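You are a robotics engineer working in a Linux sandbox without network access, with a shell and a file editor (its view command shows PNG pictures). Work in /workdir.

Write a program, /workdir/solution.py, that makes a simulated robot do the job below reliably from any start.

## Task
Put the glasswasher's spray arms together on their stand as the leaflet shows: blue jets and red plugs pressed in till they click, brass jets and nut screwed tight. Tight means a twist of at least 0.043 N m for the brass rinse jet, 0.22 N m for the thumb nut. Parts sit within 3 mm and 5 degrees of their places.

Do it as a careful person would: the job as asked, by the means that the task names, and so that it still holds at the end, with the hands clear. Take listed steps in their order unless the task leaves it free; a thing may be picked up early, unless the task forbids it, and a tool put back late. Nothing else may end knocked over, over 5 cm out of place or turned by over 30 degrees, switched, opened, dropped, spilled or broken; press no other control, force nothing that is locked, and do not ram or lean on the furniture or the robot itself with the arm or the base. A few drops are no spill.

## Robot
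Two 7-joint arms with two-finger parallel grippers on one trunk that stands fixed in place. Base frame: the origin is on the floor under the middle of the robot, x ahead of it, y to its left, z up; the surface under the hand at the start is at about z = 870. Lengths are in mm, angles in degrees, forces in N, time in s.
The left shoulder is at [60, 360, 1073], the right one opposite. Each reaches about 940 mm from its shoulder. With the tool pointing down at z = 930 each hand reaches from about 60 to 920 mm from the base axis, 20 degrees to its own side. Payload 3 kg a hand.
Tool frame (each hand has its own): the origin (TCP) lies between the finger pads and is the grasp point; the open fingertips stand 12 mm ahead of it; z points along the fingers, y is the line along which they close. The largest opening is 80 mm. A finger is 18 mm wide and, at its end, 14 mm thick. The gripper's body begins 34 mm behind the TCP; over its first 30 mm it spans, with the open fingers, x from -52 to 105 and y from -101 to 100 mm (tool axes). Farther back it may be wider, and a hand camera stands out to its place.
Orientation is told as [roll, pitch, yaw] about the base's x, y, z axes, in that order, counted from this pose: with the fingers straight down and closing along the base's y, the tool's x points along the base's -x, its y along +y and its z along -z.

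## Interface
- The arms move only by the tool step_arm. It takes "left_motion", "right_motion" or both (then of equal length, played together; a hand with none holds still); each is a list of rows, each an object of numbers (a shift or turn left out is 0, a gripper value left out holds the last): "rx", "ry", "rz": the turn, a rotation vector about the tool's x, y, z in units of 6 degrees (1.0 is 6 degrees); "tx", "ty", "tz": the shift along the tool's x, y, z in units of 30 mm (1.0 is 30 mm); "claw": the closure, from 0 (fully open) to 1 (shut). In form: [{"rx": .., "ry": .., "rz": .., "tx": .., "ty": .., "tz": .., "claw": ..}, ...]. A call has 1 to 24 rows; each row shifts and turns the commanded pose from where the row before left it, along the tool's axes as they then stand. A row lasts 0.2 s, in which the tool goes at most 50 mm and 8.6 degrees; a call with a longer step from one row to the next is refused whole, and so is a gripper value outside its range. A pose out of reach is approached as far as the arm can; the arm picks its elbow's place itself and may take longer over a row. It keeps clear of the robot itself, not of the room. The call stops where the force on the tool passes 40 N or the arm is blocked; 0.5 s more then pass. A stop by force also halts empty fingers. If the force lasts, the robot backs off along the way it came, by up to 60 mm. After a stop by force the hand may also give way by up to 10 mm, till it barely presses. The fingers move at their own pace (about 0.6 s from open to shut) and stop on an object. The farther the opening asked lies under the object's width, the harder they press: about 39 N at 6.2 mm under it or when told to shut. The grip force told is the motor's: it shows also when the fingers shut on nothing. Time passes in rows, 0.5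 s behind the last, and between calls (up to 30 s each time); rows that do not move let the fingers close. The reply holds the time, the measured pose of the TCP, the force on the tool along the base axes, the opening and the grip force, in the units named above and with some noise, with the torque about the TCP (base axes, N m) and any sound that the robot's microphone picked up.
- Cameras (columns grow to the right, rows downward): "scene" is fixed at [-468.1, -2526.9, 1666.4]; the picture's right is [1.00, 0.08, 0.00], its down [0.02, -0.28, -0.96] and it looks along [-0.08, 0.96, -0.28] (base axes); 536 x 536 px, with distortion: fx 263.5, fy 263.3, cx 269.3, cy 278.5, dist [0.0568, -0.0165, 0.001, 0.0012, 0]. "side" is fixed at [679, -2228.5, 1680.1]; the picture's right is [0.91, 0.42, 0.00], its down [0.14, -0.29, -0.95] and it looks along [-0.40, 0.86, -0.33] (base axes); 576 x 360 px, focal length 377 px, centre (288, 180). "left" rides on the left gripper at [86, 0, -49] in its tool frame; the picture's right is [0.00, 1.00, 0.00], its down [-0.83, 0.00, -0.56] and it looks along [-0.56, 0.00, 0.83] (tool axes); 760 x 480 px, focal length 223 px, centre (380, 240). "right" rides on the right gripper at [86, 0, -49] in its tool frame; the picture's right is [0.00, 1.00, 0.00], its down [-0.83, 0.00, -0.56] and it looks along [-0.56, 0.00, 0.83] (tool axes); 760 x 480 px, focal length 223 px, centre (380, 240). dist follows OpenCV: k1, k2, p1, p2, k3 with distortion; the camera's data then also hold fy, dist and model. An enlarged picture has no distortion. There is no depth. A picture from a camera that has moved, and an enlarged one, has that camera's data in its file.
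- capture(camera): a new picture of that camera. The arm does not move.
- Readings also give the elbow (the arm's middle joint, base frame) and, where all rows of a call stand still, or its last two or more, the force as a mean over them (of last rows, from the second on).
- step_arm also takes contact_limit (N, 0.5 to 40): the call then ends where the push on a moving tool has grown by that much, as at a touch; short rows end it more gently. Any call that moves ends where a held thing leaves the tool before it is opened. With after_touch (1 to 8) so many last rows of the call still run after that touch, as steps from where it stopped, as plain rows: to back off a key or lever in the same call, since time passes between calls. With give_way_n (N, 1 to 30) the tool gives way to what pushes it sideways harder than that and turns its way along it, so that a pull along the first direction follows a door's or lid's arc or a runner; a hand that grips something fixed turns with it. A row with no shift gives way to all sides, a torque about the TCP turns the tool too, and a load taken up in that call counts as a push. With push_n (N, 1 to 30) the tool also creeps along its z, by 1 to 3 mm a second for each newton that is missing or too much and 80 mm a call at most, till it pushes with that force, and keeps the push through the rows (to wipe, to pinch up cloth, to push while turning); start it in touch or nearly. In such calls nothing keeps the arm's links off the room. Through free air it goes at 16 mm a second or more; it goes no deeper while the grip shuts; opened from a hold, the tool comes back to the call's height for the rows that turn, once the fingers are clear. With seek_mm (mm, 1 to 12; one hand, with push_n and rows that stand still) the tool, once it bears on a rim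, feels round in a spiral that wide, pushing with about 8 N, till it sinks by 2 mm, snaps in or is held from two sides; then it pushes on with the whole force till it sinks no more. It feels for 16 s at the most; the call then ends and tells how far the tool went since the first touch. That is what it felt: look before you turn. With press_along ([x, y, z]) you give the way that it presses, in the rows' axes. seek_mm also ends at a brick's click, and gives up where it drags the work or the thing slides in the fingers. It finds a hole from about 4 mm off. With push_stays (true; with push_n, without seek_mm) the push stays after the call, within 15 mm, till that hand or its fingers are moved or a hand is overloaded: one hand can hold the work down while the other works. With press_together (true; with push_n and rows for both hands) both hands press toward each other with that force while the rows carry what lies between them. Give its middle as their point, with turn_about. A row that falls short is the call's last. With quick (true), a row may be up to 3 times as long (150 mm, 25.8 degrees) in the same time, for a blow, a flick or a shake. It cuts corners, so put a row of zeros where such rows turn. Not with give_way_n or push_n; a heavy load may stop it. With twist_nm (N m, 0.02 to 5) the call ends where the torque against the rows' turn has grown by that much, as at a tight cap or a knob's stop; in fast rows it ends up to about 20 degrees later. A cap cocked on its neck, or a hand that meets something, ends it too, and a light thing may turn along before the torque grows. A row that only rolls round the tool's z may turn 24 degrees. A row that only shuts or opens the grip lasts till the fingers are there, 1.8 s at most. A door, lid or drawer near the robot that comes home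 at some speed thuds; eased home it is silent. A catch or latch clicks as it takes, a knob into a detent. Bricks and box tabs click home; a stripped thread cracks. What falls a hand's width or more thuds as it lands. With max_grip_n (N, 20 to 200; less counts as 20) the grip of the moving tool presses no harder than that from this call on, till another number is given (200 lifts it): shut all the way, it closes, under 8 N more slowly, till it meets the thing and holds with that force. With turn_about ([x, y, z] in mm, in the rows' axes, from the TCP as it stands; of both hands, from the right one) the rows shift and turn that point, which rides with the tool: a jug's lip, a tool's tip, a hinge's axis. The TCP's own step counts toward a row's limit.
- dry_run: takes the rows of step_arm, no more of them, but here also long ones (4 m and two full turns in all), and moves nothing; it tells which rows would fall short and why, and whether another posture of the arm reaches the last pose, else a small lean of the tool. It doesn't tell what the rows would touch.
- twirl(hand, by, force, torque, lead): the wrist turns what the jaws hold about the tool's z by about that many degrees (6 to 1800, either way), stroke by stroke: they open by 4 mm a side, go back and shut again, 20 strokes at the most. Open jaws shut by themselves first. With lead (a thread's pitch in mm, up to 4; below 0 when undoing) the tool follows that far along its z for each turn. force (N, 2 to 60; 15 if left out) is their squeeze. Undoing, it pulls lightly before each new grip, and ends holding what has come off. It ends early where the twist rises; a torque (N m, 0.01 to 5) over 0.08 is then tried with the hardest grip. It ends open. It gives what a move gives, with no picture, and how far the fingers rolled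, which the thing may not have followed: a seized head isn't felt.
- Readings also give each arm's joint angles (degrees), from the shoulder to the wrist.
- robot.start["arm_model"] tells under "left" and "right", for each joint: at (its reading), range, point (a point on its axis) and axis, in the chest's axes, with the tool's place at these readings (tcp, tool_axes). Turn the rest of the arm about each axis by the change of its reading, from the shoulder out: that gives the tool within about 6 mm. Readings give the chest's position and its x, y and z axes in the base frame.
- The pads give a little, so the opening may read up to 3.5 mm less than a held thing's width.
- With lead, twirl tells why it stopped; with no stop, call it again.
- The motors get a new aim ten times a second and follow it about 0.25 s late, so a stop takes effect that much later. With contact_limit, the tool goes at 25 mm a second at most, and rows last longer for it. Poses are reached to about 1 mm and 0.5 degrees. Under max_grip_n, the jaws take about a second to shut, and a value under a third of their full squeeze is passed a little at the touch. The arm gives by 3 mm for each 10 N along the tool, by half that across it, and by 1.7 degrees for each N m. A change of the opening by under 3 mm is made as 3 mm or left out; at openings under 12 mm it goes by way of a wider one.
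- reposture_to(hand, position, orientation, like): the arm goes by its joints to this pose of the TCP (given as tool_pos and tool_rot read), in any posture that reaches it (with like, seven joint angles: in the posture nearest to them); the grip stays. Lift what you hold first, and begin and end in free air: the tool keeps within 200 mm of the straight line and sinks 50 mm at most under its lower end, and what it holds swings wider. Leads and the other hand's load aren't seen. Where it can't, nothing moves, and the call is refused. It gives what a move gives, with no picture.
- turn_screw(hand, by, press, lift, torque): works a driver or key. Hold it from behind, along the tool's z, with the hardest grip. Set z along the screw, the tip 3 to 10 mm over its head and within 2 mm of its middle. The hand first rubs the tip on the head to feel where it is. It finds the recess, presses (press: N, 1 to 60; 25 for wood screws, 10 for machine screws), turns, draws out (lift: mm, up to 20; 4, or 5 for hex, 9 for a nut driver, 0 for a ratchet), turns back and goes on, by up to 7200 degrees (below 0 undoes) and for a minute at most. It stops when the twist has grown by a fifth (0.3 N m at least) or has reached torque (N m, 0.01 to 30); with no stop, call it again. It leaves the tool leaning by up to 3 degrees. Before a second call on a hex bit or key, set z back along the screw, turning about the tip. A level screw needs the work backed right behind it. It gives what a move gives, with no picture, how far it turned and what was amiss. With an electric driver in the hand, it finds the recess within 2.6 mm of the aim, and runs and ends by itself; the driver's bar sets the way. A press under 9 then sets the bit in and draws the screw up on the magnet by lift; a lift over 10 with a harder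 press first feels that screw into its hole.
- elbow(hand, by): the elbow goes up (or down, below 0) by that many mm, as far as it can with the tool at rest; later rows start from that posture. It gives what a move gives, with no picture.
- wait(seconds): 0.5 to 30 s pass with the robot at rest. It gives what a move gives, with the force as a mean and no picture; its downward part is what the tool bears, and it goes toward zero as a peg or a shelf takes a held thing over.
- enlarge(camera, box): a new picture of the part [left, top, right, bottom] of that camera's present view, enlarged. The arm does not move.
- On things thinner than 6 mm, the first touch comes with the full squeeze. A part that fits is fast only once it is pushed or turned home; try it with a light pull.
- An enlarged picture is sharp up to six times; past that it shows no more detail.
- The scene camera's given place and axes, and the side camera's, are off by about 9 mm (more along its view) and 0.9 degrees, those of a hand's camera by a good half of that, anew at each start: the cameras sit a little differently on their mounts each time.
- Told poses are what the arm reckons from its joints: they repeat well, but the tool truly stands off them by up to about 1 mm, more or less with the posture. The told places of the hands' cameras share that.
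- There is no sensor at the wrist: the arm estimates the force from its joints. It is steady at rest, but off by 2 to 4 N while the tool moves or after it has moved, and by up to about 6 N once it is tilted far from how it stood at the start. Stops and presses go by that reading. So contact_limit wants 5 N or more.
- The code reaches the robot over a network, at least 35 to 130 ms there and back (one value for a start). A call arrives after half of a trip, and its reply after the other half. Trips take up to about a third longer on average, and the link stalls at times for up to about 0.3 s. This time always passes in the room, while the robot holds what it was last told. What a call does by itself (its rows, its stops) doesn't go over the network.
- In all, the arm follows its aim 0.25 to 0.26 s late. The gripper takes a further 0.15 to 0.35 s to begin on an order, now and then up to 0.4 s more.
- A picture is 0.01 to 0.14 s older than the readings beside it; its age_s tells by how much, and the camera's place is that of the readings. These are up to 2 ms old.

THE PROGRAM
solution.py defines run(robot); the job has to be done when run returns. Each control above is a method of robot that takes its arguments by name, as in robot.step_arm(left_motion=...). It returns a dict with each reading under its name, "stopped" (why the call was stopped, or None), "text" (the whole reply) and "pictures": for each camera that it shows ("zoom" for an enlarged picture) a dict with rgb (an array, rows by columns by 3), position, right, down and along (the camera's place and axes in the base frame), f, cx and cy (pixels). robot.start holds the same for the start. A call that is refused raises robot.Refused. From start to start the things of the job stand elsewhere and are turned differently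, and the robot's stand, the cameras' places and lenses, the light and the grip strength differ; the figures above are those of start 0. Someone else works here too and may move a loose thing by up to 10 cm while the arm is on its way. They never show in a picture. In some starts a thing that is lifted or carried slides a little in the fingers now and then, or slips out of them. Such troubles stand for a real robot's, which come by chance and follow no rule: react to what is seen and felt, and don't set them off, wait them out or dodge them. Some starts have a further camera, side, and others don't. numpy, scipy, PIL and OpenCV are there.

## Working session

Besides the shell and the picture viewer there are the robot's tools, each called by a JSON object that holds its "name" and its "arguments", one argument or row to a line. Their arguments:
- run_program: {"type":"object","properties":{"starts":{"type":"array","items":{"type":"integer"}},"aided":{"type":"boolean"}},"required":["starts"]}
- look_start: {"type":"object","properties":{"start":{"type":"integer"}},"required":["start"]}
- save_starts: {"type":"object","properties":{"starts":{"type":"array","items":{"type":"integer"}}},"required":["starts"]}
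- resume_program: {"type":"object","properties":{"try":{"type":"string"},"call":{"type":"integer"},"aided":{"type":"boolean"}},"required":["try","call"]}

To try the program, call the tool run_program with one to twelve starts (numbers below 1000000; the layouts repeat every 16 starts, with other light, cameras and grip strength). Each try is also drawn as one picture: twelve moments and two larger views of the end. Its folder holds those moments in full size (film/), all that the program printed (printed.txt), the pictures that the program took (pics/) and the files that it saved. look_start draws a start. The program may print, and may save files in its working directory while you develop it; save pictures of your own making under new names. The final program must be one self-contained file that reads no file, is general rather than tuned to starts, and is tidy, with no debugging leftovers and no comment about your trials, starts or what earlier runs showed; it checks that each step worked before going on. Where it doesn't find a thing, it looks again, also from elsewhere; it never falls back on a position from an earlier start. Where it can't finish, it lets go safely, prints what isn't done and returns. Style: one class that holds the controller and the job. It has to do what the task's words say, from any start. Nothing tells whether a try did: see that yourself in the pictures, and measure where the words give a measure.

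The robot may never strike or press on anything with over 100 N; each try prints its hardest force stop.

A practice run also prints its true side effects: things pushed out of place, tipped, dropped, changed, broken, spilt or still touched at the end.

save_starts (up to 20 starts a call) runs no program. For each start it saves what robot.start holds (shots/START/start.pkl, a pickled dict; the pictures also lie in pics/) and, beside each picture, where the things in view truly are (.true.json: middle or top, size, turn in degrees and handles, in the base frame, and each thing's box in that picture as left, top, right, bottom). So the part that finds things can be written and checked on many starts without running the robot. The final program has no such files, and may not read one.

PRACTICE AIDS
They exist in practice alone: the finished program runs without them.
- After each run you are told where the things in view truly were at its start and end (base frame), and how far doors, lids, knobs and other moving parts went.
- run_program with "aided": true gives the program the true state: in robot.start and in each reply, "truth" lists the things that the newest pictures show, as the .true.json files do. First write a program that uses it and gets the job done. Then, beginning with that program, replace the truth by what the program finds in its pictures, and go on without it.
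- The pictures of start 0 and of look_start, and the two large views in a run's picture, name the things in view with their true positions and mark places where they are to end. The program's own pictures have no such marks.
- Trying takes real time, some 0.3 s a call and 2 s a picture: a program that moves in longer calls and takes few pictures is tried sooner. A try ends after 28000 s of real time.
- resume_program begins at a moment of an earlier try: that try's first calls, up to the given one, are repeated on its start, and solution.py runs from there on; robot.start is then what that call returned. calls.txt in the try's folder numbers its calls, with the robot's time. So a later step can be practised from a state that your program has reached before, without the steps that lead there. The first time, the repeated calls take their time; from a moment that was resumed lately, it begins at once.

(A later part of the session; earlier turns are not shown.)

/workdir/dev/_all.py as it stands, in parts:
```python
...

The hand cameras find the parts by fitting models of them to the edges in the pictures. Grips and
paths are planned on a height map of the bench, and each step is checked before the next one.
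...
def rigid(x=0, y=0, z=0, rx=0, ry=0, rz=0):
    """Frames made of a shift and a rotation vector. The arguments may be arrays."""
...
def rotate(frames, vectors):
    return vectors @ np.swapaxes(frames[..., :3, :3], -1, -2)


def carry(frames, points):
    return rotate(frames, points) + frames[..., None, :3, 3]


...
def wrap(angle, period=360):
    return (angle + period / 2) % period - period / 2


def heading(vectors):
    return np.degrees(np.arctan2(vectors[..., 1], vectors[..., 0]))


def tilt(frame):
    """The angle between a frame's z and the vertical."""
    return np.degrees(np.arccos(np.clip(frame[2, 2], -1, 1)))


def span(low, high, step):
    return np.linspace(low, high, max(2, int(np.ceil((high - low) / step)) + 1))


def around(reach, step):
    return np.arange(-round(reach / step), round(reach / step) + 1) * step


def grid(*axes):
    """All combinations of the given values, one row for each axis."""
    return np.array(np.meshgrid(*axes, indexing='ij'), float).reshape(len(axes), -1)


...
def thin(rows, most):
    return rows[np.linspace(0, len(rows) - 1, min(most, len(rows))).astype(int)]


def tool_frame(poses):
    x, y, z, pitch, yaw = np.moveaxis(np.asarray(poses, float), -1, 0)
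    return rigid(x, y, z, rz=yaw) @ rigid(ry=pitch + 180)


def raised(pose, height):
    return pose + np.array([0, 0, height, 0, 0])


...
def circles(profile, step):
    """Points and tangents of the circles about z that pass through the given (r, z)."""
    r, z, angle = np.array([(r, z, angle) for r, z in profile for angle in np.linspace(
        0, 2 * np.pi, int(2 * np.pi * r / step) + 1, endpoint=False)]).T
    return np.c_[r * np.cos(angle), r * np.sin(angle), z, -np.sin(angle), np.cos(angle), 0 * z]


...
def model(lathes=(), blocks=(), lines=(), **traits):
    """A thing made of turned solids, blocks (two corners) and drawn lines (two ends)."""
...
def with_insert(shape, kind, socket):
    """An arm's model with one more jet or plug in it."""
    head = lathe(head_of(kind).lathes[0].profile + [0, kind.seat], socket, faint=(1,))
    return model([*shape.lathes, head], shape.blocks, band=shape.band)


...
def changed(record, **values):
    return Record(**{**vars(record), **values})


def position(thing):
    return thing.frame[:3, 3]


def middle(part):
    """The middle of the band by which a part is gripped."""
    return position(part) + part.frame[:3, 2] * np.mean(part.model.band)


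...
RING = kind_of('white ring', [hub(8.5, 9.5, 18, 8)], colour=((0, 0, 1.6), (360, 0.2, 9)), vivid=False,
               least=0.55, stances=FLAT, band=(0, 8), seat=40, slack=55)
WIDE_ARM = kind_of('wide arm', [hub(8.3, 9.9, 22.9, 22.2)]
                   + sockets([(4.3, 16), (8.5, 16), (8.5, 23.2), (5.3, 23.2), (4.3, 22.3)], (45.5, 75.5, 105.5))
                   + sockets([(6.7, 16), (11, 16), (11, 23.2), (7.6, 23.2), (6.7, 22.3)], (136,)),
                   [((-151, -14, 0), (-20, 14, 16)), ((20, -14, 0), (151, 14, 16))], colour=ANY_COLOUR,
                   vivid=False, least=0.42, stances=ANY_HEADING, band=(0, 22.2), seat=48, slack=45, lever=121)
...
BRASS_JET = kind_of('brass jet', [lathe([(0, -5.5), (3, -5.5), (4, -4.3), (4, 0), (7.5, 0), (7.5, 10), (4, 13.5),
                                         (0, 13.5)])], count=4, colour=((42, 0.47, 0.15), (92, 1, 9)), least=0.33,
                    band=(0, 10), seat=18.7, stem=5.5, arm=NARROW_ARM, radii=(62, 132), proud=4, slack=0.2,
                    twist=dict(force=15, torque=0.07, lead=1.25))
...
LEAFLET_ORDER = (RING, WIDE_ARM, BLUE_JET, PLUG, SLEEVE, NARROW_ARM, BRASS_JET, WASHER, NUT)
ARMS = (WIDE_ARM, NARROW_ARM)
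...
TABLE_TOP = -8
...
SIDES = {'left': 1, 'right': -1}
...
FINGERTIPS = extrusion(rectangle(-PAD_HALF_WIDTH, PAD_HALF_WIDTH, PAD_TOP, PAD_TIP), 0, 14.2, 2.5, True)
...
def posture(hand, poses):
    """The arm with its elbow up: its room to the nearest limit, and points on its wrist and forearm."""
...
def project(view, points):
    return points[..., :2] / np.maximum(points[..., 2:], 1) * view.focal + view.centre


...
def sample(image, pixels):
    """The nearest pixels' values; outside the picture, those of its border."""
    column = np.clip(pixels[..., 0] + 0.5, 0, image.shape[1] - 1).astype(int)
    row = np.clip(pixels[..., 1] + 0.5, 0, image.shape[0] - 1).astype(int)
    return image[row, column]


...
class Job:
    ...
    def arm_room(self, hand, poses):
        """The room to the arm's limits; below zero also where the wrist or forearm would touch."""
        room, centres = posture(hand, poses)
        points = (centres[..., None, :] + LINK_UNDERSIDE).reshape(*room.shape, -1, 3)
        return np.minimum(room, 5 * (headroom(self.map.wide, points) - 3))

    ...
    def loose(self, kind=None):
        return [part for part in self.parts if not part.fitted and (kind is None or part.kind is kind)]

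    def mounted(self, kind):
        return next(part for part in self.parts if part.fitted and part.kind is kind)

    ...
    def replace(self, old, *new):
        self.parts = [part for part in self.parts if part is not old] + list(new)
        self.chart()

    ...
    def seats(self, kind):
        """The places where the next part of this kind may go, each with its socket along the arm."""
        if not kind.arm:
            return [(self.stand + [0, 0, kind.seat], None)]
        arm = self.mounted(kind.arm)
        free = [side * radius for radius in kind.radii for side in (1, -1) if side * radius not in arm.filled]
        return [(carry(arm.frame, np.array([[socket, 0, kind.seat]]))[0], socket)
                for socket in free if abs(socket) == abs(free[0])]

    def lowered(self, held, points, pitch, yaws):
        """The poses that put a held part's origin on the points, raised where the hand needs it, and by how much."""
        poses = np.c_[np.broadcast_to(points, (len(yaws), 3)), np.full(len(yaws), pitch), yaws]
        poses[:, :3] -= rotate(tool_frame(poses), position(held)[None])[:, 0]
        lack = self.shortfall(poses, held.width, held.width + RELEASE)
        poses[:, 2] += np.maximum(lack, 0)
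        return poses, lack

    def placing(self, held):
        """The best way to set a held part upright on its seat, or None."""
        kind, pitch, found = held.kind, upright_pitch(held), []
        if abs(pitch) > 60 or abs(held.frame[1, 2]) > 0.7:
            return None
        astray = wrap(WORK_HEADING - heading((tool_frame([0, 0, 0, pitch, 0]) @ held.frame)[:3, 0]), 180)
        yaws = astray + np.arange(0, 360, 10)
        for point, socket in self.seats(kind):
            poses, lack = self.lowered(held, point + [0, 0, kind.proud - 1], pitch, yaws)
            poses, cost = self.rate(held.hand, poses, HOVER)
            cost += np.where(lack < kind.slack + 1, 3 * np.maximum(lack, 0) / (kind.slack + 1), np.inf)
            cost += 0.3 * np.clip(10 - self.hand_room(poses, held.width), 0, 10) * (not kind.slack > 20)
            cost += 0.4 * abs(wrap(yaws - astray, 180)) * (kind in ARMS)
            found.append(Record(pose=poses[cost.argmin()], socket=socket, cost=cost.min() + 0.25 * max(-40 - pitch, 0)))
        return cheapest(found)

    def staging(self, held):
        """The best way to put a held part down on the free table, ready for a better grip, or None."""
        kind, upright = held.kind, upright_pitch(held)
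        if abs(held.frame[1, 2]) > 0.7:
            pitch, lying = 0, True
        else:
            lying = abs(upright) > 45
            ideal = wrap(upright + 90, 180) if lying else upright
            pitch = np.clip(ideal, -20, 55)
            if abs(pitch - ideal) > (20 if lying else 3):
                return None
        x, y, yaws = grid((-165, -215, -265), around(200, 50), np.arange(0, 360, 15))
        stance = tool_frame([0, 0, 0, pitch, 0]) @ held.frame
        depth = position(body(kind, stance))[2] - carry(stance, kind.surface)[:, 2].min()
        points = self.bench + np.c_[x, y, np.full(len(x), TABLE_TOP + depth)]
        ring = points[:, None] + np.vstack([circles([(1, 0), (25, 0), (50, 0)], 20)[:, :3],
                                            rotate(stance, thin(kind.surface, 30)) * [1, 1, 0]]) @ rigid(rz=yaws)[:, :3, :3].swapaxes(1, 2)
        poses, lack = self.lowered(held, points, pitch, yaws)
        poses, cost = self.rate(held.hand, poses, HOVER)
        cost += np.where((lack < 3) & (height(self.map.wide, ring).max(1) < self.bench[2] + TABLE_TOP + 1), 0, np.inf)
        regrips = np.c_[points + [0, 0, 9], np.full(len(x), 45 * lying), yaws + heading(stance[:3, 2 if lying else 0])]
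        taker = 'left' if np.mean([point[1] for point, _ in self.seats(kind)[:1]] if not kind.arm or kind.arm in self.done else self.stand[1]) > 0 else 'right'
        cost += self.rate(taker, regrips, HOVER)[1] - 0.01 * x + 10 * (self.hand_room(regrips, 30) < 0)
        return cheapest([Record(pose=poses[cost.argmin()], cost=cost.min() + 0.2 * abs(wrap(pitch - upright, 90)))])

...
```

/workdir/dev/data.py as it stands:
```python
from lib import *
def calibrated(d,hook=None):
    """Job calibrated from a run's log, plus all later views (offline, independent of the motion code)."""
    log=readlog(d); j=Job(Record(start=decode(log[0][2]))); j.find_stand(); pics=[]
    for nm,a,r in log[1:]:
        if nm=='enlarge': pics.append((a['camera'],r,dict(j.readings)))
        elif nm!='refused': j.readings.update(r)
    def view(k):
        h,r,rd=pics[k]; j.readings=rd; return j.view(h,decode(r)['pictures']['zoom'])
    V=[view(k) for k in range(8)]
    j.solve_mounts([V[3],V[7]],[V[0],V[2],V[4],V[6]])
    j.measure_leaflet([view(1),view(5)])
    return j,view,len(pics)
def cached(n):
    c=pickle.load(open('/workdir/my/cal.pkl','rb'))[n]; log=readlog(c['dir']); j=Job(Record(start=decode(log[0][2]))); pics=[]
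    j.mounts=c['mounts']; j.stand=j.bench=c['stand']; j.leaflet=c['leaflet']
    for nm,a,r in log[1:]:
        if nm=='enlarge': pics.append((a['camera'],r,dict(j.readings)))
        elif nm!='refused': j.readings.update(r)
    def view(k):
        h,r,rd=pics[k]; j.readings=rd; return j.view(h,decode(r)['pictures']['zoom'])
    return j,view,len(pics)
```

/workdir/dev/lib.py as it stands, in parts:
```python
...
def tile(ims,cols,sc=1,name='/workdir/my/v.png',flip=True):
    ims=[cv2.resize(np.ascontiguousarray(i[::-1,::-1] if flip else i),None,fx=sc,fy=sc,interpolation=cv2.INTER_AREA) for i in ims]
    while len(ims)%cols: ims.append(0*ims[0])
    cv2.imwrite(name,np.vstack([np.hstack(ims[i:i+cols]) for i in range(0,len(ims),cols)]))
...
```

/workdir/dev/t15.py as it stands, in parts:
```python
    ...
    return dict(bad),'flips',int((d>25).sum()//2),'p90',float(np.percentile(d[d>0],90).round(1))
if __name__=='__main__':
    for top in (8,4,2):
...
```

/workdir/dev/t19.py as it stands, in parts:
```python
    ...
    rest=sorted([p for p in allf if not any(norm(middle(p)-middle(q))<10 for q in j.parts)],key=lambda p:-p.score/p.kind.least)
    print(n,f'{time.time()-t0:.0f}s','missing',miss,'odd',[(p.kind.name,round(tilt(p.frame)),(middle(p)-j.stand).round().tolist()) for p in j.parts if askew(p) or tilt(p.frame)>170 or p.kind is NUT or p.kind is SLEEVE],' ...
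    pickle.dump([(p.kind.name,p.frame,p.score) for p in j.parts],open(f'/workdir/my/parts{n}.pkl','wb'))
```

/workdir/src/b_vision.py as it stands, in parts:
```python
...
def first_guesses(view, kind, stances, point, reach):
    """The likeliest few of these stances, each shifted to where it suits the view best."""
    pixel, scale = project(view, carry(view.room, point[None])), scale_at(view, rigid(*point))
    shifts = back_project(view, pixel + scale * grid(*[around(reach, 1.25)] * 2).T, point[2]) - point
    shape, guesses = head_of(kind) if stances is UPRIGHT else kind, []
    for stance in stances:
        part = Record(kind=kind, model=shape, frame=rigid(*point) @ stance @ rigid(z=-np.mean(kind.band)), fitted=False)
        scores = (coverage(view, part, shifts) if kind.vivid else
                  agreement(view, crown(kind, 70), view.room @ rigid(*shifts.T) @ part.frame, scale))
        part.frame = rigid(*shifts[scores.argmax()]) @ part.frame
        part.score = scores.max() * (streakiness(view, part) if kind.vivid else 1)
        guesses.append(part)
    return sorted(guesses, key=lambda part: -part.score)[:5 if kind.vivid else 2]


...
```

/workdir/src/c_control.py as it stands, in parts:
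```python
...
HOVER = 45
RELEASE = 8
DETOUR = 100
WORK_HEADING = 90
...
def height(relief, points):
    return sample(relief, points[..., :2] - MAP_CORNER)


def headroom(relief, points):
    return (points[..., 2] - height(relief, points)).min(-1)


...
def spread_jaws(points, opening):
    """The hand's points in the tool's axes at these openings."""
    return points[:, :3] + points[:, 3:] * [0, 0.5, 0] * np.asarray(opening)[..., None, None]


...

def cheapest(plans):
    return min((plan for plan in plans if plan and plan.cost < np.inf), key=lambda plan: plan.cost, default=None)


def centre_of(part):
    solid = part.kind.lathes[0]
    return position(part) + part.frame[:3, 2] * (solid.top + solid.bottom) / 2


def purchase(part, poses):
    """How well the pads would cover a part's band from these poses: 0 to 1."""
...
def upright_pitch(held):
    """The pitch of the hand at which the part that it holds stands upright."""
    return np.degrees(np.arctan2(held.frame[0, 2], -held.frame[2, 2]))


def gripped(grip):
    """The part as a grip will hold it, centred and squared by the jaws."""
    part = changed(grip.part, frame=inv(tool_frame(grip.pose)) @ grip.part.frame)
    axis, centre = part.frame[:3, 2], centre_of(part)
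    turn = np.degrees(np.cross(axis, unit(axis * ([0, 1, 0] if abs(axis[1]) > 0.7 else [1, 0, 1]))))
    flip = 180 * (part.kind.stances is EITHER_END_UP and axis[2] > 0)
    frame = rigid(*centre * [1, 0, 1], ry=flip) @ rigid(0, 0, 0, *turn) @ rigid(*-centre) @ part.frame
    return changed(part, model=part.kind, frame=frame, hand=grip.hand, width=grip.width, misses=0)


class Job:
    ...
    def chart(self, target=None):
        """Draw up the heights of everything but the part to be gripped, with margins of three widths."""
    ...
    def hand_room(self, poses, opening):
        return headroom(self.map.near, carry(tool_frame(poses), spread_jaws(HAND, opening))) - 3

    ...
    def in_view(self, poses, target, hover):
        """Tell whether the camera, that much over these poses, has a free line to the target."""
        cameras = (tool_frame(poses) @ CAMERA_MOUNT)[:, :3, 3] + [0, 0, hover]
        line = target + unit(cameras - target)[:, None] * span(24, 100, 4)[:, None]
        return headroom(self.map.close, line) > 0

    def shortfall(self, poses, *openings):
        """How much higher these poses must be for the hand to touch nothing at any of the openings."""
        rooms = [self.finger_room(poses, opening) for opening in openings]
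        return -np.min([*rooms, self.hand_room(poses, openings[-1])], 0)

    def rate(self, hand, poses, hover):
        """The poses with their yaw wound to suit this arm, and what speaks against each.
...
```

```bash
cd /workdir && cat > src/f_plan.py <<'EOF'

    # ------------------------------------------------------------ planning grips and where to let go

    def grips(self, part, hands):
        """The ways to take hold of a part. The square ones hold it by its round face."""
        axis, solid = part.frame[:3, 2], part.kind.lathes[0]
        ahead = heading(axis if abs(axis[2]) < 0.995 else part.frame[:3, 0])
        yaw, pitch, along, gap = grid(ahead + np.arange(0, 360, 10), span(-25, 55, 5), around(10.5, 1.5), (5, 2.2))
        skew = np.arcsin(np.minimum(abs(rigid(rz=yaw)[:, :3, 1] @ axis), 1))
        square = skew < np.radians(11)
        keep = np.isin(along, (-3, 0, 3)) | square & (abs(axis[2]) < 0.8)
        yaw, pitch, along, gap, skew, square = (values[keep] for values in (yaw, pitch, along, gap, skew, square))
        r, z = abs(solid.profile - [0, (solid.top + solid.bottom) / 2]).T
        opening = 2 * (np.outer(np.cos(skew), r) + np.outer(np.sin(skew), z)).max(1) + 2 * gap
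        width = np.where(skew > np.pi / 4, solid.top - solid.bottom, 2 * solid.radius)
        poses = np.c_[centre_of(part) + along[:, None] * rigid(rz=yaw)[:, :3, 0], pitch, yaw]

        self.chart(part)
        poses[:, 2] += np.maximum(self.shortfall(poses, width, opening), -10)
        lifts = np.array([0, 1, 2.5, 5, 8, 12])
        hold = np.array([purchase(part, raised(poses, lift)) for lift in lifts])
        margin = headroom(self.map.near, carry(tool_frame(poses), spread_jaws(FINGERTIPS, opening))) + lifts[:, None]
        costs = np.where(hold > 0.38, 12 * (1 - hold) ** 2, np.inf) + 0.5 * np.clip(2.5 - margin, 0, 4)
        poses[:, 2] += lifts[costs.argmin(0)]
        cost = (costs.min(0) + 0.2 * abs(wrap(np.degrees(skew), 90)) + 1.5 * (gap < 5) + 0.1 * abs(along)
                + 5 * ~self.in_view(poses, middle(part), HOVER))
        index, found = np.flatnonzero(cost < np.inf), []
        for hand in hands if len(index) else ():
            found += [Record(part=part, hand=hand, pose=pose, width=width[i], opening=opening[i], square=square[i],
                             cost=cost[i] + drawback)
                      for i, pose, drawback in zip(index, *self.rate(hand, poses[index], HOVER)) if drawback < np.inf]
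        return found

    def seats(self, kind):
        """The places where the next part of this kind may go, each with its socket along the arm."""
        if kind.arm not in self.done:
            return [(self.stand + [0, 0, kind.seat], None)]
        arm = self.mounted(kind.arm)
        free = [[side * radius for radius in kind.radii if side * radius not in arm.filled] for side in (1, -1)]
        return [(carry(arm.frame, np.array([[half[0], 0, kind.seat]]))[0], half[0]) for half in free if half]

    def lowered(self, held, points, pitch, yaws):
        """The poses that put a held part's origin on the points, raised where the hand needs it, and by how much."""
        poses = np.c_[np.broadcast_to(points, (len(yaws), 3)), np.full(len(yaws), pitch), yaws]
        poses[:, :3] -= rotate(tool_frame(poses), position(held)[None])[:, 0]
        lack = np.maximum(self.shortfall(poses, held.width, held.width + RELEASE), 0)
        poses[:, 2] += lack
        return poses, lack

    def placing(self, held):
        """The best way to set a held part upright on its seat, or None."""
        kind, pitch, found = held.kind, upright_pitch(held), []
        stance = tool_frame([0, 0, 0, pitch, 0])
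        overhang = carry(stance, position(held)[None])[0, 2] - carry(stance, FINGERTIPS[:, :3])[:, 2].min()
        if abs(pitch) > 60 or not held.square or overhang > kind.proud + kind.slack:
            return None
        turns = np.arange(0, 360, 10)
        yaws = turns + WORK_HEADING - heading((stance @ held.frame)[:3, 0])
        for point, socket in self.seats(kind):
            poses, lack = self.lowered(held, point + [0, 0, kind.proud - 1], pitch, yaws)
            poses, cost = self.rate(held.hand, poses, HOVER)
            cost += np.where(lack < kind.slack + 1, 3 * lack / (kind.slack + 1), np.inf) + 0.25 * max(-40 - pitch, 0)
            if kind.arm:
                cost += 0.02 * abs(socket) + 0.3 * np.maximum(12 - self.hand_room(poses, held.width), 0)
            elif kind in ARMS:
                cost += 0.4 * abs(wrap(turns, 180))
            found.append(Record(pose=poses[cost.argmin()], socket=socket, cost=cost.min()))
        return cheapest(found)

    def staging(self, held):
        """The best way to put a held part down on the free table, ready for a better grip, or None."""
        upright = upright_pitch(held)
        lying = abs(held.frame[1, 2]) > 0.7 or abs(upright) > 45
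        level = 0 if abs(held.frame[1, 2]) > 0.7 else wrap(upright + 90, 180) if lying else upright
        pitch = np.clip(level, -20, 55)
        if abs(pitch - level) > (20 if lying else 3):
            return None
        stance = tool_frame([0, 0, 0, pitch, 0]) @ held.frame
        surface = rotate(stance, thin(held.kind.surface, 200))
        x, y, yaws = grid((-165, -220, -275), around(210, 70), np.arange(0, 360, 15))
        points = self.bench + np.c_[x, y, np.full(len(x), TABLE_TOP - surface[:, 2].min())]
        needed = points[:, None] + rotate(rigid(rz=yaws), np.vstack([surface, circles([(25, 0), (50, 0)], 20)[:, :3]]))
        poses, lack = self.lowered(held, points, pitch, yaws)
        poses, cost = self.rate(held.hand, poses, HOVER)
        cost += np.where((lack < 4) & (height(self.map.wide, needed).max(1) < self.bench[2] + TABLE_TOP + 1), 0, np.inf)
        regrips = np.c_[points + [0, 0, 9], np.full(len(x), 45 * lying), yaws + heading(stance[:3, 2 * lying])]
        takers = {'left' if point[1] > 0 else 'right' for point, _ in self.seats(held.kind)}
        cost += np.min([self.rate(hand, regrips, HOVER)[1] for hand in takers], 0)
        cost += 10 * (self.hand_room(regrips, held.width) < 0) + 0.2 * abs(pitch - level) - 0.01 * x
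        return cheapest([Record(pose=poses[cost.argmin()], cost=cost.min())])

    def choose_grip(self, parts, onwards, hands=tuple(SIDES), near=None):
        """The best grip on one of the parts, counting in what is to follow it: a placing or a staging."""
        grips = [grip for part in parts for grip in self.grips(part, hands)
                 if near is None or norm((grip.pose - near)[3:]) < 25]
        self.chart()
        best = None
        for onward in onwards:
            known = {}
            for grip in sorted(grips, key=lambda grip: grip.cost):
                cost = grip.cost + (DETOUR * (1 + grip.part.stagings) if onward == self.staging else 0)
                if best and cost + 3 > best.cost or onward == self.placing and not grip.square:
                    continue
                held = gripped(grip)
                key = grip.hand, *np.rint(np.r_[position(held) / 1.5, 8 * held.frame[:3, 2 * (held.kind not in ARMS)]])
                if key not in known:
                    known[key] = onward(held)
                if known[key]:
                    best = cheapest([best, changed(grip, cost=cost + known[key].cost, onward=onward, then=known[key])])
        return best

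    def in_the_way(self):
        """The small parts that would be hard to grip once the arms are on the stand."""
        parts, arms = self.parts, [
            Record(kind=kind, model=kind, frame=rigid(*self.stand + [0, 0, kind.seat + 14], rz=WORK_HEADING))
            for kind in ARMS]
        near = [part for part in self.loose() if part.kind not in (RING, *ARMS)
                and (abs(middle(part) - self.stand)[:2] < (120, 260)).all()]
        self.parts = [part for part in parts if part.kind not in (RING, *ARMS)] + arms
        blocked = [part for part in near if all(grip.cost > 10 for grip in self.grips(part, SIDES))]
        self.parts = parts
        self.chart()
        return blocked
EOF
python - <<'EOF'
p='/workdir/src/c_control.py'; s=open(p).read()
s=s.replace("DETOUR = 100","DETOUR = 10").replace("width=grip.width, misses=0)","width=grip.width, square=grip.square, misses=0)")
open(p,'w').write(s)
p='/workdir/src/b_vision.py'; s=open(p).read()
s=s.replace("""        part = Record(kind=kind, model=shape, frame=rigid(*point) @ stance @ rigid(z=-np.mean(kind.band)), fitted=False)
""","""        part = Record(kind=kind, model=shape, frame=rigid(*point) @ stance @ rigid(z=-np.mean(kind.band)),
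                      fitted=False, stagings=0)
""")
open(p,'w').write(s)
EOF
cd dev; cat > sim.py <<'EOF'
from data import *
import sys
V='v' in sys.argv
if V: sys.argv.remove('v')
K={k.name:k for k in LEAFLET_ORDER}
def load(n):
    j,view,N=cached(n)
    j.parts=[Record(kind=K[a],model=K[a],frame=f,score=s,fitted=False,stagings=0) for a,f,s in pickle.load(open(f'/workdir/my/parts{n}.pkl','rb'))]
    if len(j.loose(BRASS_JET))<4: j.parts.append(Record(kind=BRASS_JET,model=BRASS_JET,frame=rigid(*j.stand+[-135,-202,-.5],rz=40)@rigid(ry=90),score=1,fitted=False,stagings=0))
    j.chart(); return j
def rel(j,p): return np.r_[p[:3]-j.stand,p[3:]].round().astype(int).tolist()
def desc(j,P): return str([((middle(p)-j.stand).round().tolist(),round(heading(p.frame[:3,2])),round(tilt(p.frame))) for p in P])
def do(j,g,out,t1,tag=''):
    kind=g.part.kind; held=gripped(g); j.replace(g.part); o=g.then; fr=tool_frame(o.pose)@held.frame; st=g.onward==j.staging
    gc=g.cost-o.cost-DETOUR*st*(1+g.part.stagings)
    if V: print(tag,kind.name,desc(j,[g.part]),g.hand,rel(j,g.pose),round(g.opening),'hold %.2f'%purchase(g.part,g.pose),'sq' if g.square else 'SKEW','->','STAGE' if st else o.socket,rel(j,o.pose),'cost %.1f %.1f'%(gc,o.cost),'%.1fs'%(time.time()-t1))
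    out.append(f"{tag}{kind.name[:2]}{g.hand[0].upper()}{'*' if st else ''}{'' if g.square else '/'}{gc:.0f}+{o.cost:.0f}")
    if st:
        ax=fr[:3,2]; c=centre_of(changed(held,frame=fr))
        if abs(ax[2])<.7: fr=rigid(c[0],c[1],j.bench[2]-8+kind.radius,rz=heading(ax))@rigid(ry=90)@rigid(z=-(kind.lathes[0].top+kind.lathes[0].bottom)/2)
        j.replace(None,changed(held,frame=fr,stagings=held.stagings+1))
    else:
        j.done.append(kind)
        if kind.arm:
            arm=j.mounted(kind.arm); arm.model=with_insert(arm.model,kind,o.socket); arm.filled.append(o.socket); j.chart()
        else:
            j.replace(None,changed(held,frame=rigid(*j.stand+[0,0,kind.seat],rz=heading(fr[:3,0])),fitted=True,filled=[]))
if __name__=='__main__':
  for n in map(int,sys.argv[1:]):
    j=load(n); t0=time.time(); out=[]
    for kind in LEAFLET_ORDER:
        tries=0
        while kind is WIDE_ARM:
            t1=time.time(); B=j.in_the_way(); g=j.choose_grip(B,[j.staging])
            if g is None:
                if B: out.append('!!blocked '+desc(j,B))
                break
            do(j,g,out,t1,'pre-')
        while j.done.count(kind)<kind.count:
            t1=time.time(); g=j.choose_grip(j.loose(kind),[j.placing,j.staging]); tries+=1
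            if g is None or tries>3*kind.count:
                out.append(f'\n   !!{kind.name} {"none" if g is None else "loop"} '+desc(j,j.loose(kind))+'\n')
                for p in j.loose(kind): j.replace(p)
                if kind in ARMS: j.parts.append(Record(kind=kind,model=kind,frame=rigid(*j.stand+[0,0,kind.seat],rz=90),fitted=True,filled=[]))
                j.done+=[kind]*(kind.count-j.done.count(kind)); j.chart(); break
            do(j,g,out,t1)
    print(n,j.stand.round()[:2],f'{time.time()-t0:.0f}s',' '.join(out),flush=True)
EOF
export OMP_NUM_THREADS=1; (python sim.py v 0 > ../my/o1.txt 2>&1 &) ; python sim.py v 7 > ../my/o2.txt 2>&1; sleep 10; cat ../my/o1.txt ../my/o2.txt
```

```text
 white ring [([5.0, -126.0, 13.0], 142, 1)] right [5, -126, 16, -5, 30] 46 hold 1.00 sq -> None [0, 0, 97, -5, 40] cost 0.3 3.2 0.7s
 wide arm [([141.0, 231.0, 11.0], -17, 0)] left [141, 231, 17, -15, -62] 56 hold 1.00 sq -> None [0, 0, 97, -15, -70] cost 1.0 2.9 0.4s
 blue jet [([-63.0, 217.0, 8.0], 178, 88)] right [-71, 217, 15, 55, 178] 25 hold 0.56 sq -> -45.5 [-3, -52, 86, -33, 61] cost 9.4 3.5 4.4s
 blue jet [([-70.0, 263.0, 8.0], -20, 90)] left [-71, 263, 15, 0, -20] 25 hold 1.00 sq -> STAGE [-162, 67, 7, 0, -45] cost 0.0 3.0 3.7s
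 blue jet [([-161.0, 66.0, -0.0], -45, 90)] left [-157, 60, 7, 50, -55] 27 hold 0.51 sq -> 45.5 [-4, 52, 86, -40, -60] cost 8.3 3.7 3.7s
 blue jet [([-65.0, 162.0, 8.0], 51, 90)] left [-65, 161, 17, -5, -39] 30 hold 1.00 SKEW -> STAGE [-162, -68, 9, 0, -45] cost 0.2 3.6 3.0s
 blue jet [([-161.0, -66.0, -0.0], 45, 90)] right [-156, -61, 8, 45, 45] 25 hold 0.48 sq -> -75.5 [-4, -83, 87, -45, 60] cost 6.4 6.7 3.3s
 blue jet [([90.0, 28.0, 8.0], 2, 90)] left [89, 28, 17, 10, -178] 25 hold 0.96 sq -> STAGE [-167, 3, 9, 10, -60] cost 1.9 4.3 2.6s
 blue jet [([-168.0, 4.0, -0.0], 120, 90)] right [-171, 11, 7, 50, 120] 25 hold 0.51 sq -> -105.5 [-4, -112, 87, -40, 60] cost 7.2 6.1 2.7s
 blue jet [([52.0, 137.0, 8.0], 145, 90)] left [53, 137, 17, 15, 55] 24 hold 1.00 SKEW -> STAGE [-161, -1, 9, 0, -135] cost 2.8 3.9 2.5s
 blue jet [([-161.0, -4.0, -0.0], -45, 90)] left [-156, -9, 8, 40, -45] 25 hold 0.47 sq -> 75.5 [-3, 83, 87, -50, -70] cost 6.5 8.0 2.1s
 blue jet [([-98.0, 196.0, 1.0], 175, 114)] left [-103, 196, 5, 0, -5] 25 hold 0.76 sq -> STAGE [-165, 8, 7, 24, -90] cost 3.5 5.5 2.4s
 blue jet [([-165.0, 5.0, -0.0], 90, 90)] left [-165, 13, 7, 50, 90] 25 hold 0.51 sq -> 105.5 [-4, 112, 86, -40, -60] cost 7.6 4.9 1.3s
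 red plug [([11.0, 300.0, 13.0], -132, 0)] left [11, 300, 22, 0, -23] 31 hold 0.78 sq -> 136 [0, 136, 84, 0, -50] cost 1.5 3.0 1.0s
 red plug [([66.0, 300.0, 13.0], -145, 0)] left [69, 299, 24, -15, -13] 31 hold 0.71 sq -> -136 [2, -138, 86, -15, -50] cost 2.7 4.4 0.7s
 green sleeve [([5.0, -191.0, 11.0], -167, 0)] right [5, -191, 18, -5, 50] 37 hold 1.00 sq -> None [0, 0, 97, -5, 40] cost 0.3 1.6 0.5s
 narrow arm [([135.0, -181.0, 8.0], -61, 0)] right [135, -181, 17, -25, 70] 44 hold 0.88 sq -> None [0, 0, 108, -25, 70] cost 1.7 1.2 0.4s
 brass jet [([-84.0, -268.0, 8.0], -83, 90)] right [-83, -275, 15, 50, -83] 25 hold 0.63 sq -> -62 [-4, -69, 125, -40, 60] cost 5.9 2.6 2.9s
 brass jet [([58.0, -387.0, -0.0], 91, 90)] right [58, -388, 7, 0, 91] 25 hold 1.00 sq -> STAGE [-162, -137, 7, 0, 45] cost 0.8 3.1 2.3s
 brass jet [([-161.0, -136.0, -0.0], 45, 90)] right [-158, -131, 8, 45, 55] 27 hold 0.59 sq -> -132 [-4, -139, 125, -45, 60] cost 7.1 5.5 2.6s
 brass jet [([157.0, -12.0, 8.0], -143, 90)] left [158, -11, 18, 25, -203] 30 hold 0.92 SKEW -> STAGE [-165, 76, 9, 0, -45] cost 15.9 3.9 1.6s
 brass jet [([-161.0, 73.0, -0.0], 44, 90)] left [-157, 78, 8, 50, 44] 25 hold 0.54 sq -> 62 [-4, 70, 125, -40, -60] cost 6.0 2.7 1.7s
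 brass jet [([224.0, -219.0, -0.0], -32, 90)] right [223, -218, 9, 45, 178] 29 hold 0.76 SKEW -> STAGE [-165, -4, 8, 45, 90] cost 15.2 5.3 0.9s
 brass jet [([-165.0, -5.0, -0.0], -91, 90)] left [-165, -11, 7, 50, -91] 25 hold 0.62 sq -> 132 [-4, 139, 125, -40, -60] cost 5.3 4.1 1.0s
 washer [([4.0, -251.0, 11.0], 145, 0)] right [4, -251, 20, -5, 19] 38 hold 1.00 sq -> None [0, 0, 122, -5, 50] cost 0.2 1.7 0.4s
 thumb nut [([74.0, -330.0, 12.0], -93, 1)] right [74, -330, 16, 5, 63] 44 hold 0.99 sq -> None [0, 0, 135, 6, 160] cost 0.6 1.6 0.5s
0 [705.  25.] 54s whR0+3 wiL1+3 blR9+3 blL*0+3 blL8+4 blL*/0+4 blR6+7 blL*2+4 blR7+6 blL*/3+4 blL6+8 blL*4+6 blL8+5 reL2+3 reL3+4 grR0+2 naR2+1 brR6+3 brR*1+3 brR7+5 brL*/16+4 brL6+3 brR*/15+5 brL5+4 waR0+2 thR1+2
 white ring [([5.0, -125.0, 13.0], 24, 0)] right [5, -125, 15, 0, 30] 46 hold 1.00 sq -> None [0, 0, 96, 0, 40] cost 0.0 2.8 0.7s
pre- blue jet [([3.0, 137.0, 8.0], 135, 90)] right [2, 134, 15, 10, 45] 30 hold 1.00 SKEW -> STAGE [-171, 70, 6, 0, 45] cost 2.7 3.9 5.6s
 wide arm [([148.0, 203.0, 11.0], 64, 0)] left [148, 203, 17, -15, -68] 56 hold 1.00 sq -> None [0, 0, 98, -15, -70] cost 0.8 4.0 0.6s
 blue jet [([-44.0, 303.0, 8.0], 84, 89)] left [-43, 310, 15, 55, 84] 25 hold 0.57 sq -> 45.5 [4, 51, 86, -34, -125] cost 6.9 4.9 5.2s
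 blue jet [([-169.0, 74.0, -0.0], 135, 90)] right [-174, 79, 7, 50, 135] 25 hold 0.51 sq -> -45.5 [-4, -52, 87, -40, 60] cost 7.0 5.0 4.4s
 blue jet [([-56.0, 106.0, 8.0], 98, 90)] left [-56, 105, 17, -15, 8] 30 hold 1.00 SKEW -> STAGE [-161, 141, 9, 0, -45] cost 1.2 3.3 6.8s
 blue jet [([-161.0, 144.0, -0.0], 45, 90)] left [-156, 149, 8, 50, 45] 25 hold 0.43 sq -> 75.5 [-3, 84, 86, -40, -70] cost 7.7 4.7 3.9s
 blue jet [([20.0, 354.0, 8.0], -118, 90)] left [20, 356, 15, 0, 62] 25 hold 1.00 sq -> STAGE [-167, 143, 7, 0, -60] cost 0.9 3.9 6.7s
 blue jet [([-168.0, 144.0, -0.0], 120, 90)] right [-171, 151, 7, 50, 120] 25 hold 0.51 sq -> -75.5 [-4, -82, 87, -40, 60] cost 7.1 5.6 3.0s
 blue jet [([-55.0, 252.0, 8.0], -103, 90)] left [-55, 254, 15, 0, -103] 25 hold 1.00 sq -> STAGE [-162, 142, 7, 0, 30] cost 0.7 4.2 5.1s
 blue jet [([-161.0, 142.0, -0.0], 30, 90)] right [-154, 146, 8, 45, 30] 25 hold 0.48 sq -> -105.5 [-4, -113, 87, -45, 60] cost 6.8 7.5 2.0s
 blue jet [([89.0, 99.0, 8.0], 70, 90)] right [89, 98, 15, 0, 160] 30 hold 1.00 SKEW -> STAGE [-161, -209, 7, 0, 105] cost 1.2 3.9 1.2s
 blue jet [([-160.0, -209.0, -0.0], 15, 90)] right [-161, -209, 7, 0, 15] 25 hold 1.00 sq -> STAGE [-162, 3, 7, 0, 45] cost 0.0 3.0 1.2s
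 blue jet [([-161.0, 4.0, -0.0], 45, 90)] left [-156, 9, 8, 40, 45] 25 hold 0.47 sq -> 105.5 [-1, 114, 87, -50, -80] cost 8.7 8.7 1.2s
 red plug [([65.0, 300.0, 14.0], -96, 0)] left [65, 300, 22, 0, -30] 31 hold 0.79 sq -> 136 [0, 136, 84, 0, -50] cost 1.4 2.9 0.9s
 red plug [([11.0, 300.0, 13.0], -62, 0)] right [12, 303, 24, -15, 60] 31 hold 0.71 sq -> -136 [2, -133, 86, -15, 60] cost 4.5 3.6 0.8s
 green sleeve [([78.0, -111.0, 11.0], -95, 0)] right [78, -111, 22, 15, 30] 37 hold 0.89 sq -> None [0, 0, 98, 15, 40] cost 0.7 1.3 0.5s
 narrow arm [([135.0, -180.0, 8.0], -65, 0)] right [135, -180, 15, 0, 60] 44 hold 0.87 sq -> None [0, 0, 107, 0, 60] cost 0.6 0.2 0.4s
 brass jet [([62.0, -284.0, 20.0], 53, 1)] right [62, -284, 24, 0, 13] 25 hold 1.00 sq -> -62 [0, -62, 124, -1, 30] cost 0.1 1.9 2.1s
 brass jet [([-64.0, -180.0, 8.0], 146, 90)] right [-69, -175, 15, 55, 136] 27 hold 0.67 sq -> 62 [-4, 56, 125, -35, 60] cost 10.8 2.5 1.9s
 brass jet [([214.0, -178.0, -0.0], 179, 90)] right [213, -178, 9, -15, -1] 25 hold 0.89 sq -> STAGE [-165, 134, 9, -15, 90] cost 0.9 4.3 1.7s
 brass jet [([-165.0, 135.0, -0.0], -90, 90)] left [-165, 128, 7, 50, -90] 25 hold 0.62 sq -> 132 [-3, 139, 125, -40, -70] cost 5.2 4.1 1.6s
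 brass jet [([35.0, -188.0, 9.0], 32, 180)] right [38, -189, 20, -15, 160] 25 hold 0.46 sq -> STAGE [-165, -215, 11, 55, -90] cost 7.7 10.4 2.0s
 brass jet [([-165.0, -205.0, -0.0], 90, 90)] right [-165, -199, 7, 50, 90] 25 hold 0.62 sq -> -132 [-5, -138, 125, -40, 50] cost 5.6 4.1 1.2s
 washer [([5.0, -250.0, 11.0], 155, 0)] right [5, -250, 15, 0, 30] 38 hold 1.00 sq -> None [0, 0, 121, 0, 40] cost 0.2 2.8 0.5s
 thumb nut [([71.0, -347.0, 12.0], -101, 1)] right [71, -347, 15, 0, 9] 44 hold 1.00 sq -> None [0, 0, 134, 0, 40] cost 0.2 0.0 0.5s
7 [ 655. -125.] 66s whR0+3 pre-blR*/3+4 wiL1+4 blL7+5 blR7+5 blL*/1+3 blL8+5 blL*1+4 blR7+6 blL*1+4 blR7+7 blR*/1+4 blR*0+3 blL9+9 reL1+3 reR4+4 grR1+1 naR1+0 brR0+2 brR11+2 brR*1+4 brL5+4 brR*8+10 brR6+4 waR0+3 thR0+0
```

```bash
cd /workdir && python - <<'EOF'
p='/workdir/src/f_plan.py'; s=open(p).read()
s=s.replace("""        takers = {'left' if point[1] > 0 else 'right' for point, _ in self.seats(held.kind)}
""","""        takers = {side_of(point[1] - self.stand[1] if socket else point[1]) for point, socket in self.seats(held.kind)}
""")
s=s.replace("""        cost = (costs.min(0) + 0.2 * abs(wrap(np.degrees(skew), 90)) + 1.5 * (gap < 5) + 0.1 * abs(along)
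                + 5 * ~self.in_view(poses, middle(part), HOVER))""","""        cost = (costs.min(0) + np.interp(np.degrees(skew), (0, 10, 45, 90), (0, 3.5, 9, 2.5)) + 1.5 * (gap < 5)
                + 0.1 * abs(along) + 5 * ~self.in_view(poses, middle(part), HOVER))""")
open(p,'w').write(s)
p='/workdir/src/c_control.py'; s=open(p).read()
s=s.replace("def cheapest(","def side_of(y):\n    return 'left' if y > 0 else 'right'\n\n\ndef cheapest(")
open(p,'w').write(s)
EOF
cd dev; export OMP_NUM_THREADS=1; (python sim.py 1 2 3 4 5 6 15 > ../my/o1.txt 2>&1 &) ; python sim.py 8 9 10 11 12 13 14 > ../my/o2.txt 2>&1; sleep 15; cat ../my/o1.txt ../my/o2.txt
```

```text
1 [656. -75.] 53s whR0+3 pre-blL*0+4 wiL1+3 blL7+5 blR7+6 blL8+4 blL*1+3 blL7+5 blL*/8+3 blR7+4 blL*/8+3 blR7+5 reL1+3 reL4+6 grR1+1 naR1+0 brR5+8 brR*/3+3 brL5+3 brR*/3+4 brR7+6 brR*/5+4 brL6+4 waR0+1 thR0+0
2 [656. -25.] 47s whR0+3 wiL0+3 blR8+4 blL*0+3 blL6+8 blL*3+5 blR6+7 blR*/4+3 blL7+8 blR*/6+4 blR7+6 blL*/8+3 blL6+9 reL1+3 reL3+5 grR1+2 naR1+0 brR0+1 brL11+3 brR*1+4 brL6+4 brR*4+3 brR7+7 waR0+1 thR0+0
3 [705. -75.] 52s whR0+3 pre-blL*1+2 pre-blL*1+5 wiL3+3 blR0+4 blR7+4 blL7+6 blR8+6 blL*0+3 blL6+9 blL*/3+3 blR7+9 reL1+3 reL*0+3 reR0+6 grR1+2 naR3+1 brR0+2 brR*1+3 brR5+4 brR*1+4 brR5+4 brR*1+4 brL5+4 waR0+1 thR1+1
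4 [705. -25.] 57s whR1+3 pre-blL*/4+3 wiL1+3 blL*1+3 blR11+4 blL6+8 blR6+8 blL*3+3 blL6+8 blL*/7+4 blR7+5 blL*/8+4 blL6+7 reL1+3 reL4+5 grR1+1 naR2+1 brR7+3 brR9+3 brR*6+5 brL6+4 brR*/11+4 brR7+6 waR0+3 thR0+0
5 [704.  26.] 68s whR0+3 pre-blL*1+3 pre-blL*0+5 wiL1+3 blL6+6 blL*0+3 blL6+7 blL*1+3 blL6+7 blL*1+4 blR7+5 blR6+12 blL*/3+5 blR8+6 reL1+3 reL1+7 grR0+2 naR2+1 brR6+4 brL9+3 brR*/5+4 brR7+7 brL*/8+4 brL5+6 waR0+2 thR0+0
6 [605. 124.] 44s whL0+3 wiL1+3 blL1+1 blL*0+3 blL*1+3 blL6+8 blL6+8 blL11+6 blL*/3+3 blR7+8 blR*/7+4 blR6+6 reL1+3 reL1+3 grR0+2 naR0+1 brR6+3 brL8+3 brR*6+5 brL5+4 brR*/8+6 brL6+4 waR0+3 thR0+1
15 [ 706. -125.] 70s whR0+3 pre-blR*1+3 pre-blR*/4+4 pre-blR*5+3 wiL6+4 blR7+4 blR8+4 blR6+7 blL*1+4 blL6+10 blL*1+5 blL7+7 blL*/5+4 blL7+6 reL2+3 reL*0+2 reR0+6 grR0+1 naR2+1 brR*0+3 brR6+3 brR*0+4 brL5+3 brR*3+4 brL5+4 brR*/11+4 brR6+4 waR0+3 thR0+0
8 [ 706. -126.] 57s whR0+3 wiL6+4 blL*0+3 blR8+4 blL*0+3 blR8+4 blL*/3+4 blR8+5 blL*/3+4 blL6+11 blR*/4+5 blL7+6 blR*8+4 blL7+6 reL1+3 reL*2+3 reR0+6 grR1+2 naR1+1 brR9+3 brR*/7+3 brL7+6 brR*/7+3 brL7+7 
   !!brass jet none [([230.0, -188.0, -0.0], -129, 89)]
 waR0+3 thR2+0
9 [605. -26.] 50s whR0+3 wiL0+3 blL*0+3 blL6+8 blL*1+3 blL6+8 blL*2+4 blR7+5 blL*3+3 blL6+9 blR*/5+4 blR6+7 blL*/9+3 blR7+9 reL2+3 reL2+4 grR3+2 naR1+0 brR5+3 brR10+3 brR*0+3 brR7+7 brR*7+4 brL5+4 waR0+1 thR1+0
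10 [705. -74.] 51s whR0+3 pre-blL*/3+5 wiL3+3 blR7+5 blL8+4 blL7+6 blL*0+3 blL6+9 blL*1+5 blR7+8 blL*6+5 blR7+9 reL1+3 reL3+11 grR0+1 naR2+1 brR0+2 brR*0+3 brR5+4 brR*/3+3 brR6+4 brR*/4+5 brL7+4 waR0+3 thR0+0
11 [655. -75.] 56s whR0+3 pre-blL*1+4 wiL1+3 blL2+1 blR7+4 blL*0+3 blL7+4 blL*/3+4 blL7+5 blL*/5+3 blR7+4 blL*4+5 blR7+5 reL1+3 reL1+12 grR1+2 naR1+1 brR2+1 brR*/3+4 brR5+3 brR*/4+3 brL7+6 brR*/5+4 brR5+4 waR0+3 thR1+0
12 [605.  24.] 71s whR0+3 pre-blL*/5+4 pre-blL*/4+4 pre-blL*/7+4 pre-blL*1+4 wiL1+3 blL6+5 blL6+7 blL6+6 blL*0+4 blR7+7 blL*0+5 blR7+7 blR10+7 reL1+3 reL1+4 grR0+2 naR1+0 brR6+3 brR*/5+3 brL5+4 brR*/5+4 brR7+5 brL*8+4 brL5+4 waR0+2 thR2+0
13 [606.  25.] 57s whR1+3 wiL1+3 blL*0+3 blL*1+3 blL6+7 blL6+8 blL*3+5 blL7+6 blL*/5+4 blR7+8 blL*5+4 blR7+6 blL*/10+4 blR7+7 reL1+3 reL0+7 grR0+2 naR1+0 brR2+1 brR6+7 brR*/4+4 brL7+5 brR*/6+3 brL7+5 waR0+3 thR0+0
14 [ 605. -125.] 53s whR0+3 pre-brR*1+3 pre-blR*3+4 wiL0+4 blR2+3 blL2+2 blL*0+3 blR7+5 blR6+8 blL*/4+3 blR7+5 blL*/5+4 blL7+5 reL1+3 reR4+3 grR0+1 naR1+0 brR5+3 brR5+8 brR*/5+4 brR7+5 brR*/6+4 brR5+4 waR0+3 thR7+0
```

```bash
cd /workdir/dev; cat > t22.py <<'EOF'
from sim import *
ims=[]
for n in (8,0,6,7,15,4):
    j,view,N=cached(n); j.chart()
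    # top view of the far strip, at table level
    X,Y=grid(np.arange(330,130,-.5),np.arange(-20,-420,-.5))
    P=np.c_[X,Y,0*X-8+3]+j.stand; out=np.zeros((len(P),3),np.uint8)
    for k in (11,10,15,13):
        v=view(k); q=carry(v.room,P); px=project(v,q); ok=(px>0).all(1)&(px<[759,479]).all(1)&(out.sum(1)==0)
        out[ok]=sample(bgr(v),px[ok])
    im=out.reshape(400,800,3).copy()
    for x in (185,250,275): cv2.line(im,(0,(330-x)*2),(800,(330-x)*2),(0,255,255),1)
    cv2.line(im,(610,0),(610,400),(0,255,255),1); cv2.putText(im,str(n),(5,390),0,1,(0,0,255),2)
    ims.append(im)
tile(ims,2,.8,flip=False)
j=load(8); p=[p for p in j.loose(BRASS_JET) if middle(p)[0]-j.stand[0]>200][0]
print(j.leaflet.frame[:3,3]-j.stand,j.leaflet.model.blocks)
G=sorted(j.grips(p,SIDES),key=lambda g:g.cost); print(len(G))
for g in G[:5]: print(g.hand,rel(j,g.pose),g.cost)
j.chart(p); c=centre_of(p)
for yaw in (-30,-15,0,15,165,180,195):
    print(yaw,[(pt,round(float(j.shortfall(np.r_[c+[0,0,9],pt,yaw],15,30))),round(float(posture('right',np.r_[c+[0,0,9],pt,yaw])[0])),round(float(j.arm_room('right',np.r_[c+[0,0,9],pt,yaw])))) for pt in ((-25,-15) if yaw<90 else (15,25,35,45))])
EOF
export OMP_NUM_THREADS=1; python t22.py
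```

```text
[202.   0.  -8.] [[[   0.   -160.      0.  ]
  [   3.    420.    312.66]]]
0
-30 [(-25, 117, -15, -15), (-15, 120, -39, -39)]
-15 [(-25, 71, -6, -6), (-15, 97, -33, -33)]
0 [(-25, 63, -3, -3), (-15, 62, -31, -31)]
15 [(-25, 50, -4, -4), (-15, 97, -32, -32)]
165 [(15, 92, -33, -33), (25, 79, -6, -6), (35, 71, 13, 13), (45, 69, 15, 15)]
180 [(15, 92, -31, -31), (25, 79, -3, -3), (35, 68, 18, 18), (45, 61, -6, -6)]
195 [(15, 103, -32, -32), (25, 79, -4, -4), (35, 69, -8, -8), (45, 60, -36, -36)]
```

View /workdir/my/v.png

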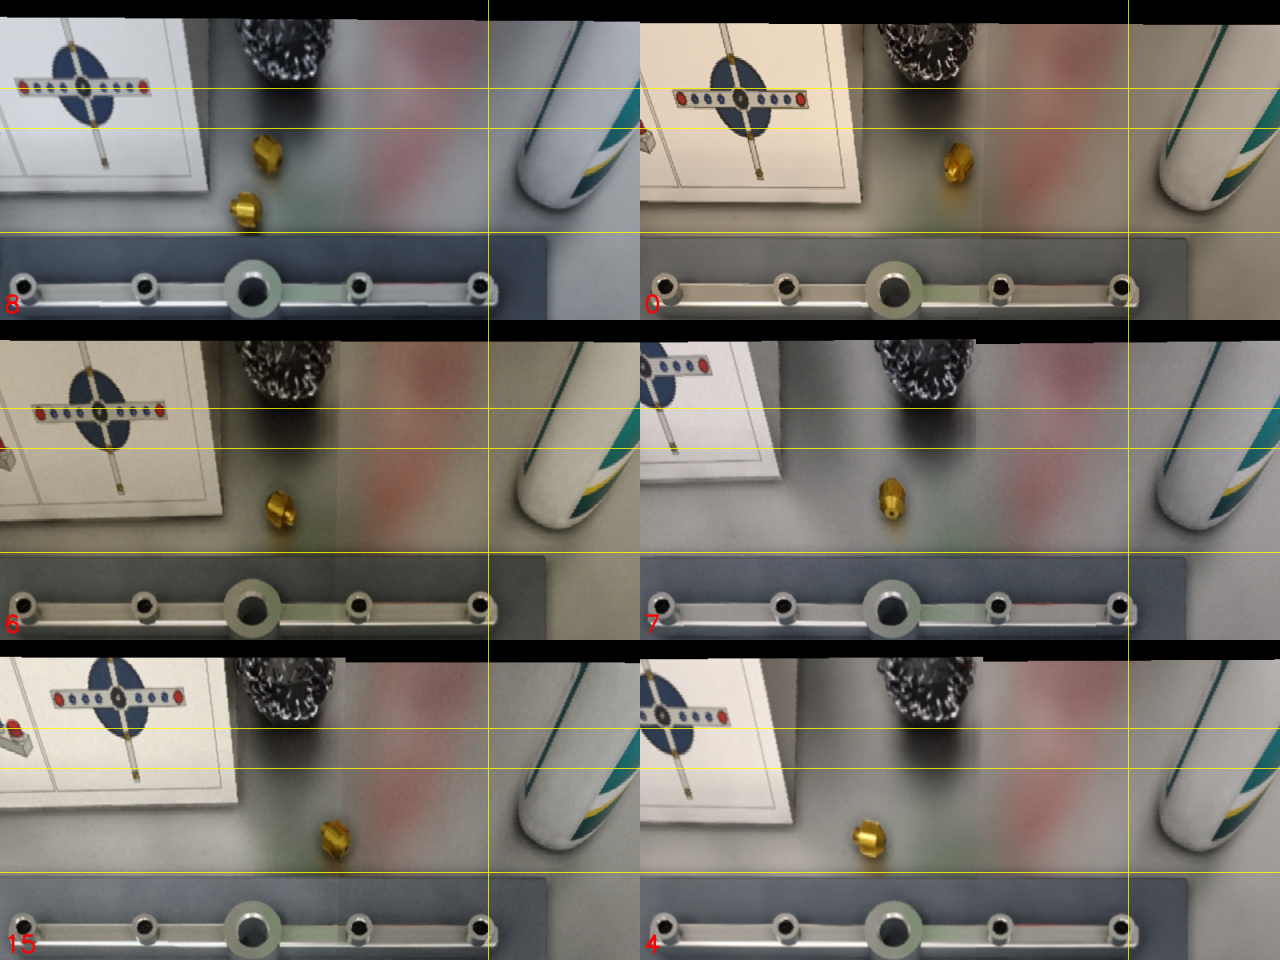

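```bash
cd /workdir/dev; cat > t23.py <<'EOF'
from sim import *
ims=[]
for n in range(16):
    j,view,N=cached(n); j.chart()
    X,Y=grid(np.arange(480,150,-1.),np.arange(-60,-540,-1.))
    P=np.c_[X,Y,0*X-8]+j.stand; out=np.zeros((len(P),3),np.uint8)
    for v in (j.view('right',j.robot.start['pictures']['right']),view(5)):
        q=carry(v.room,P); px=project(v,q); ok=(px>0).all(1)&(px<[759,479]).all(1)
        out[ok]=sample(bgr(v),px[ok]); break
    im=out.reshape(330,480,3).copy()
    for x in (200,250,300,350): cv2.line(im,(0,480-x),(480,480-x),(0,255,255),1)
    for y in (-150,-200,-250,-300,-350): cv2.line(im,(-60-y,0),(-60-y,330),(0,255,255),1)
    cv2.putText(im,str(n),(5,320),0,1,(0,0,255),2)
    ims.append(im)
tile(ims,4,.9,flip=False)
EOF
export OMP_NUM_THREADS=1; python t23.py
```

```text
(no output)
```

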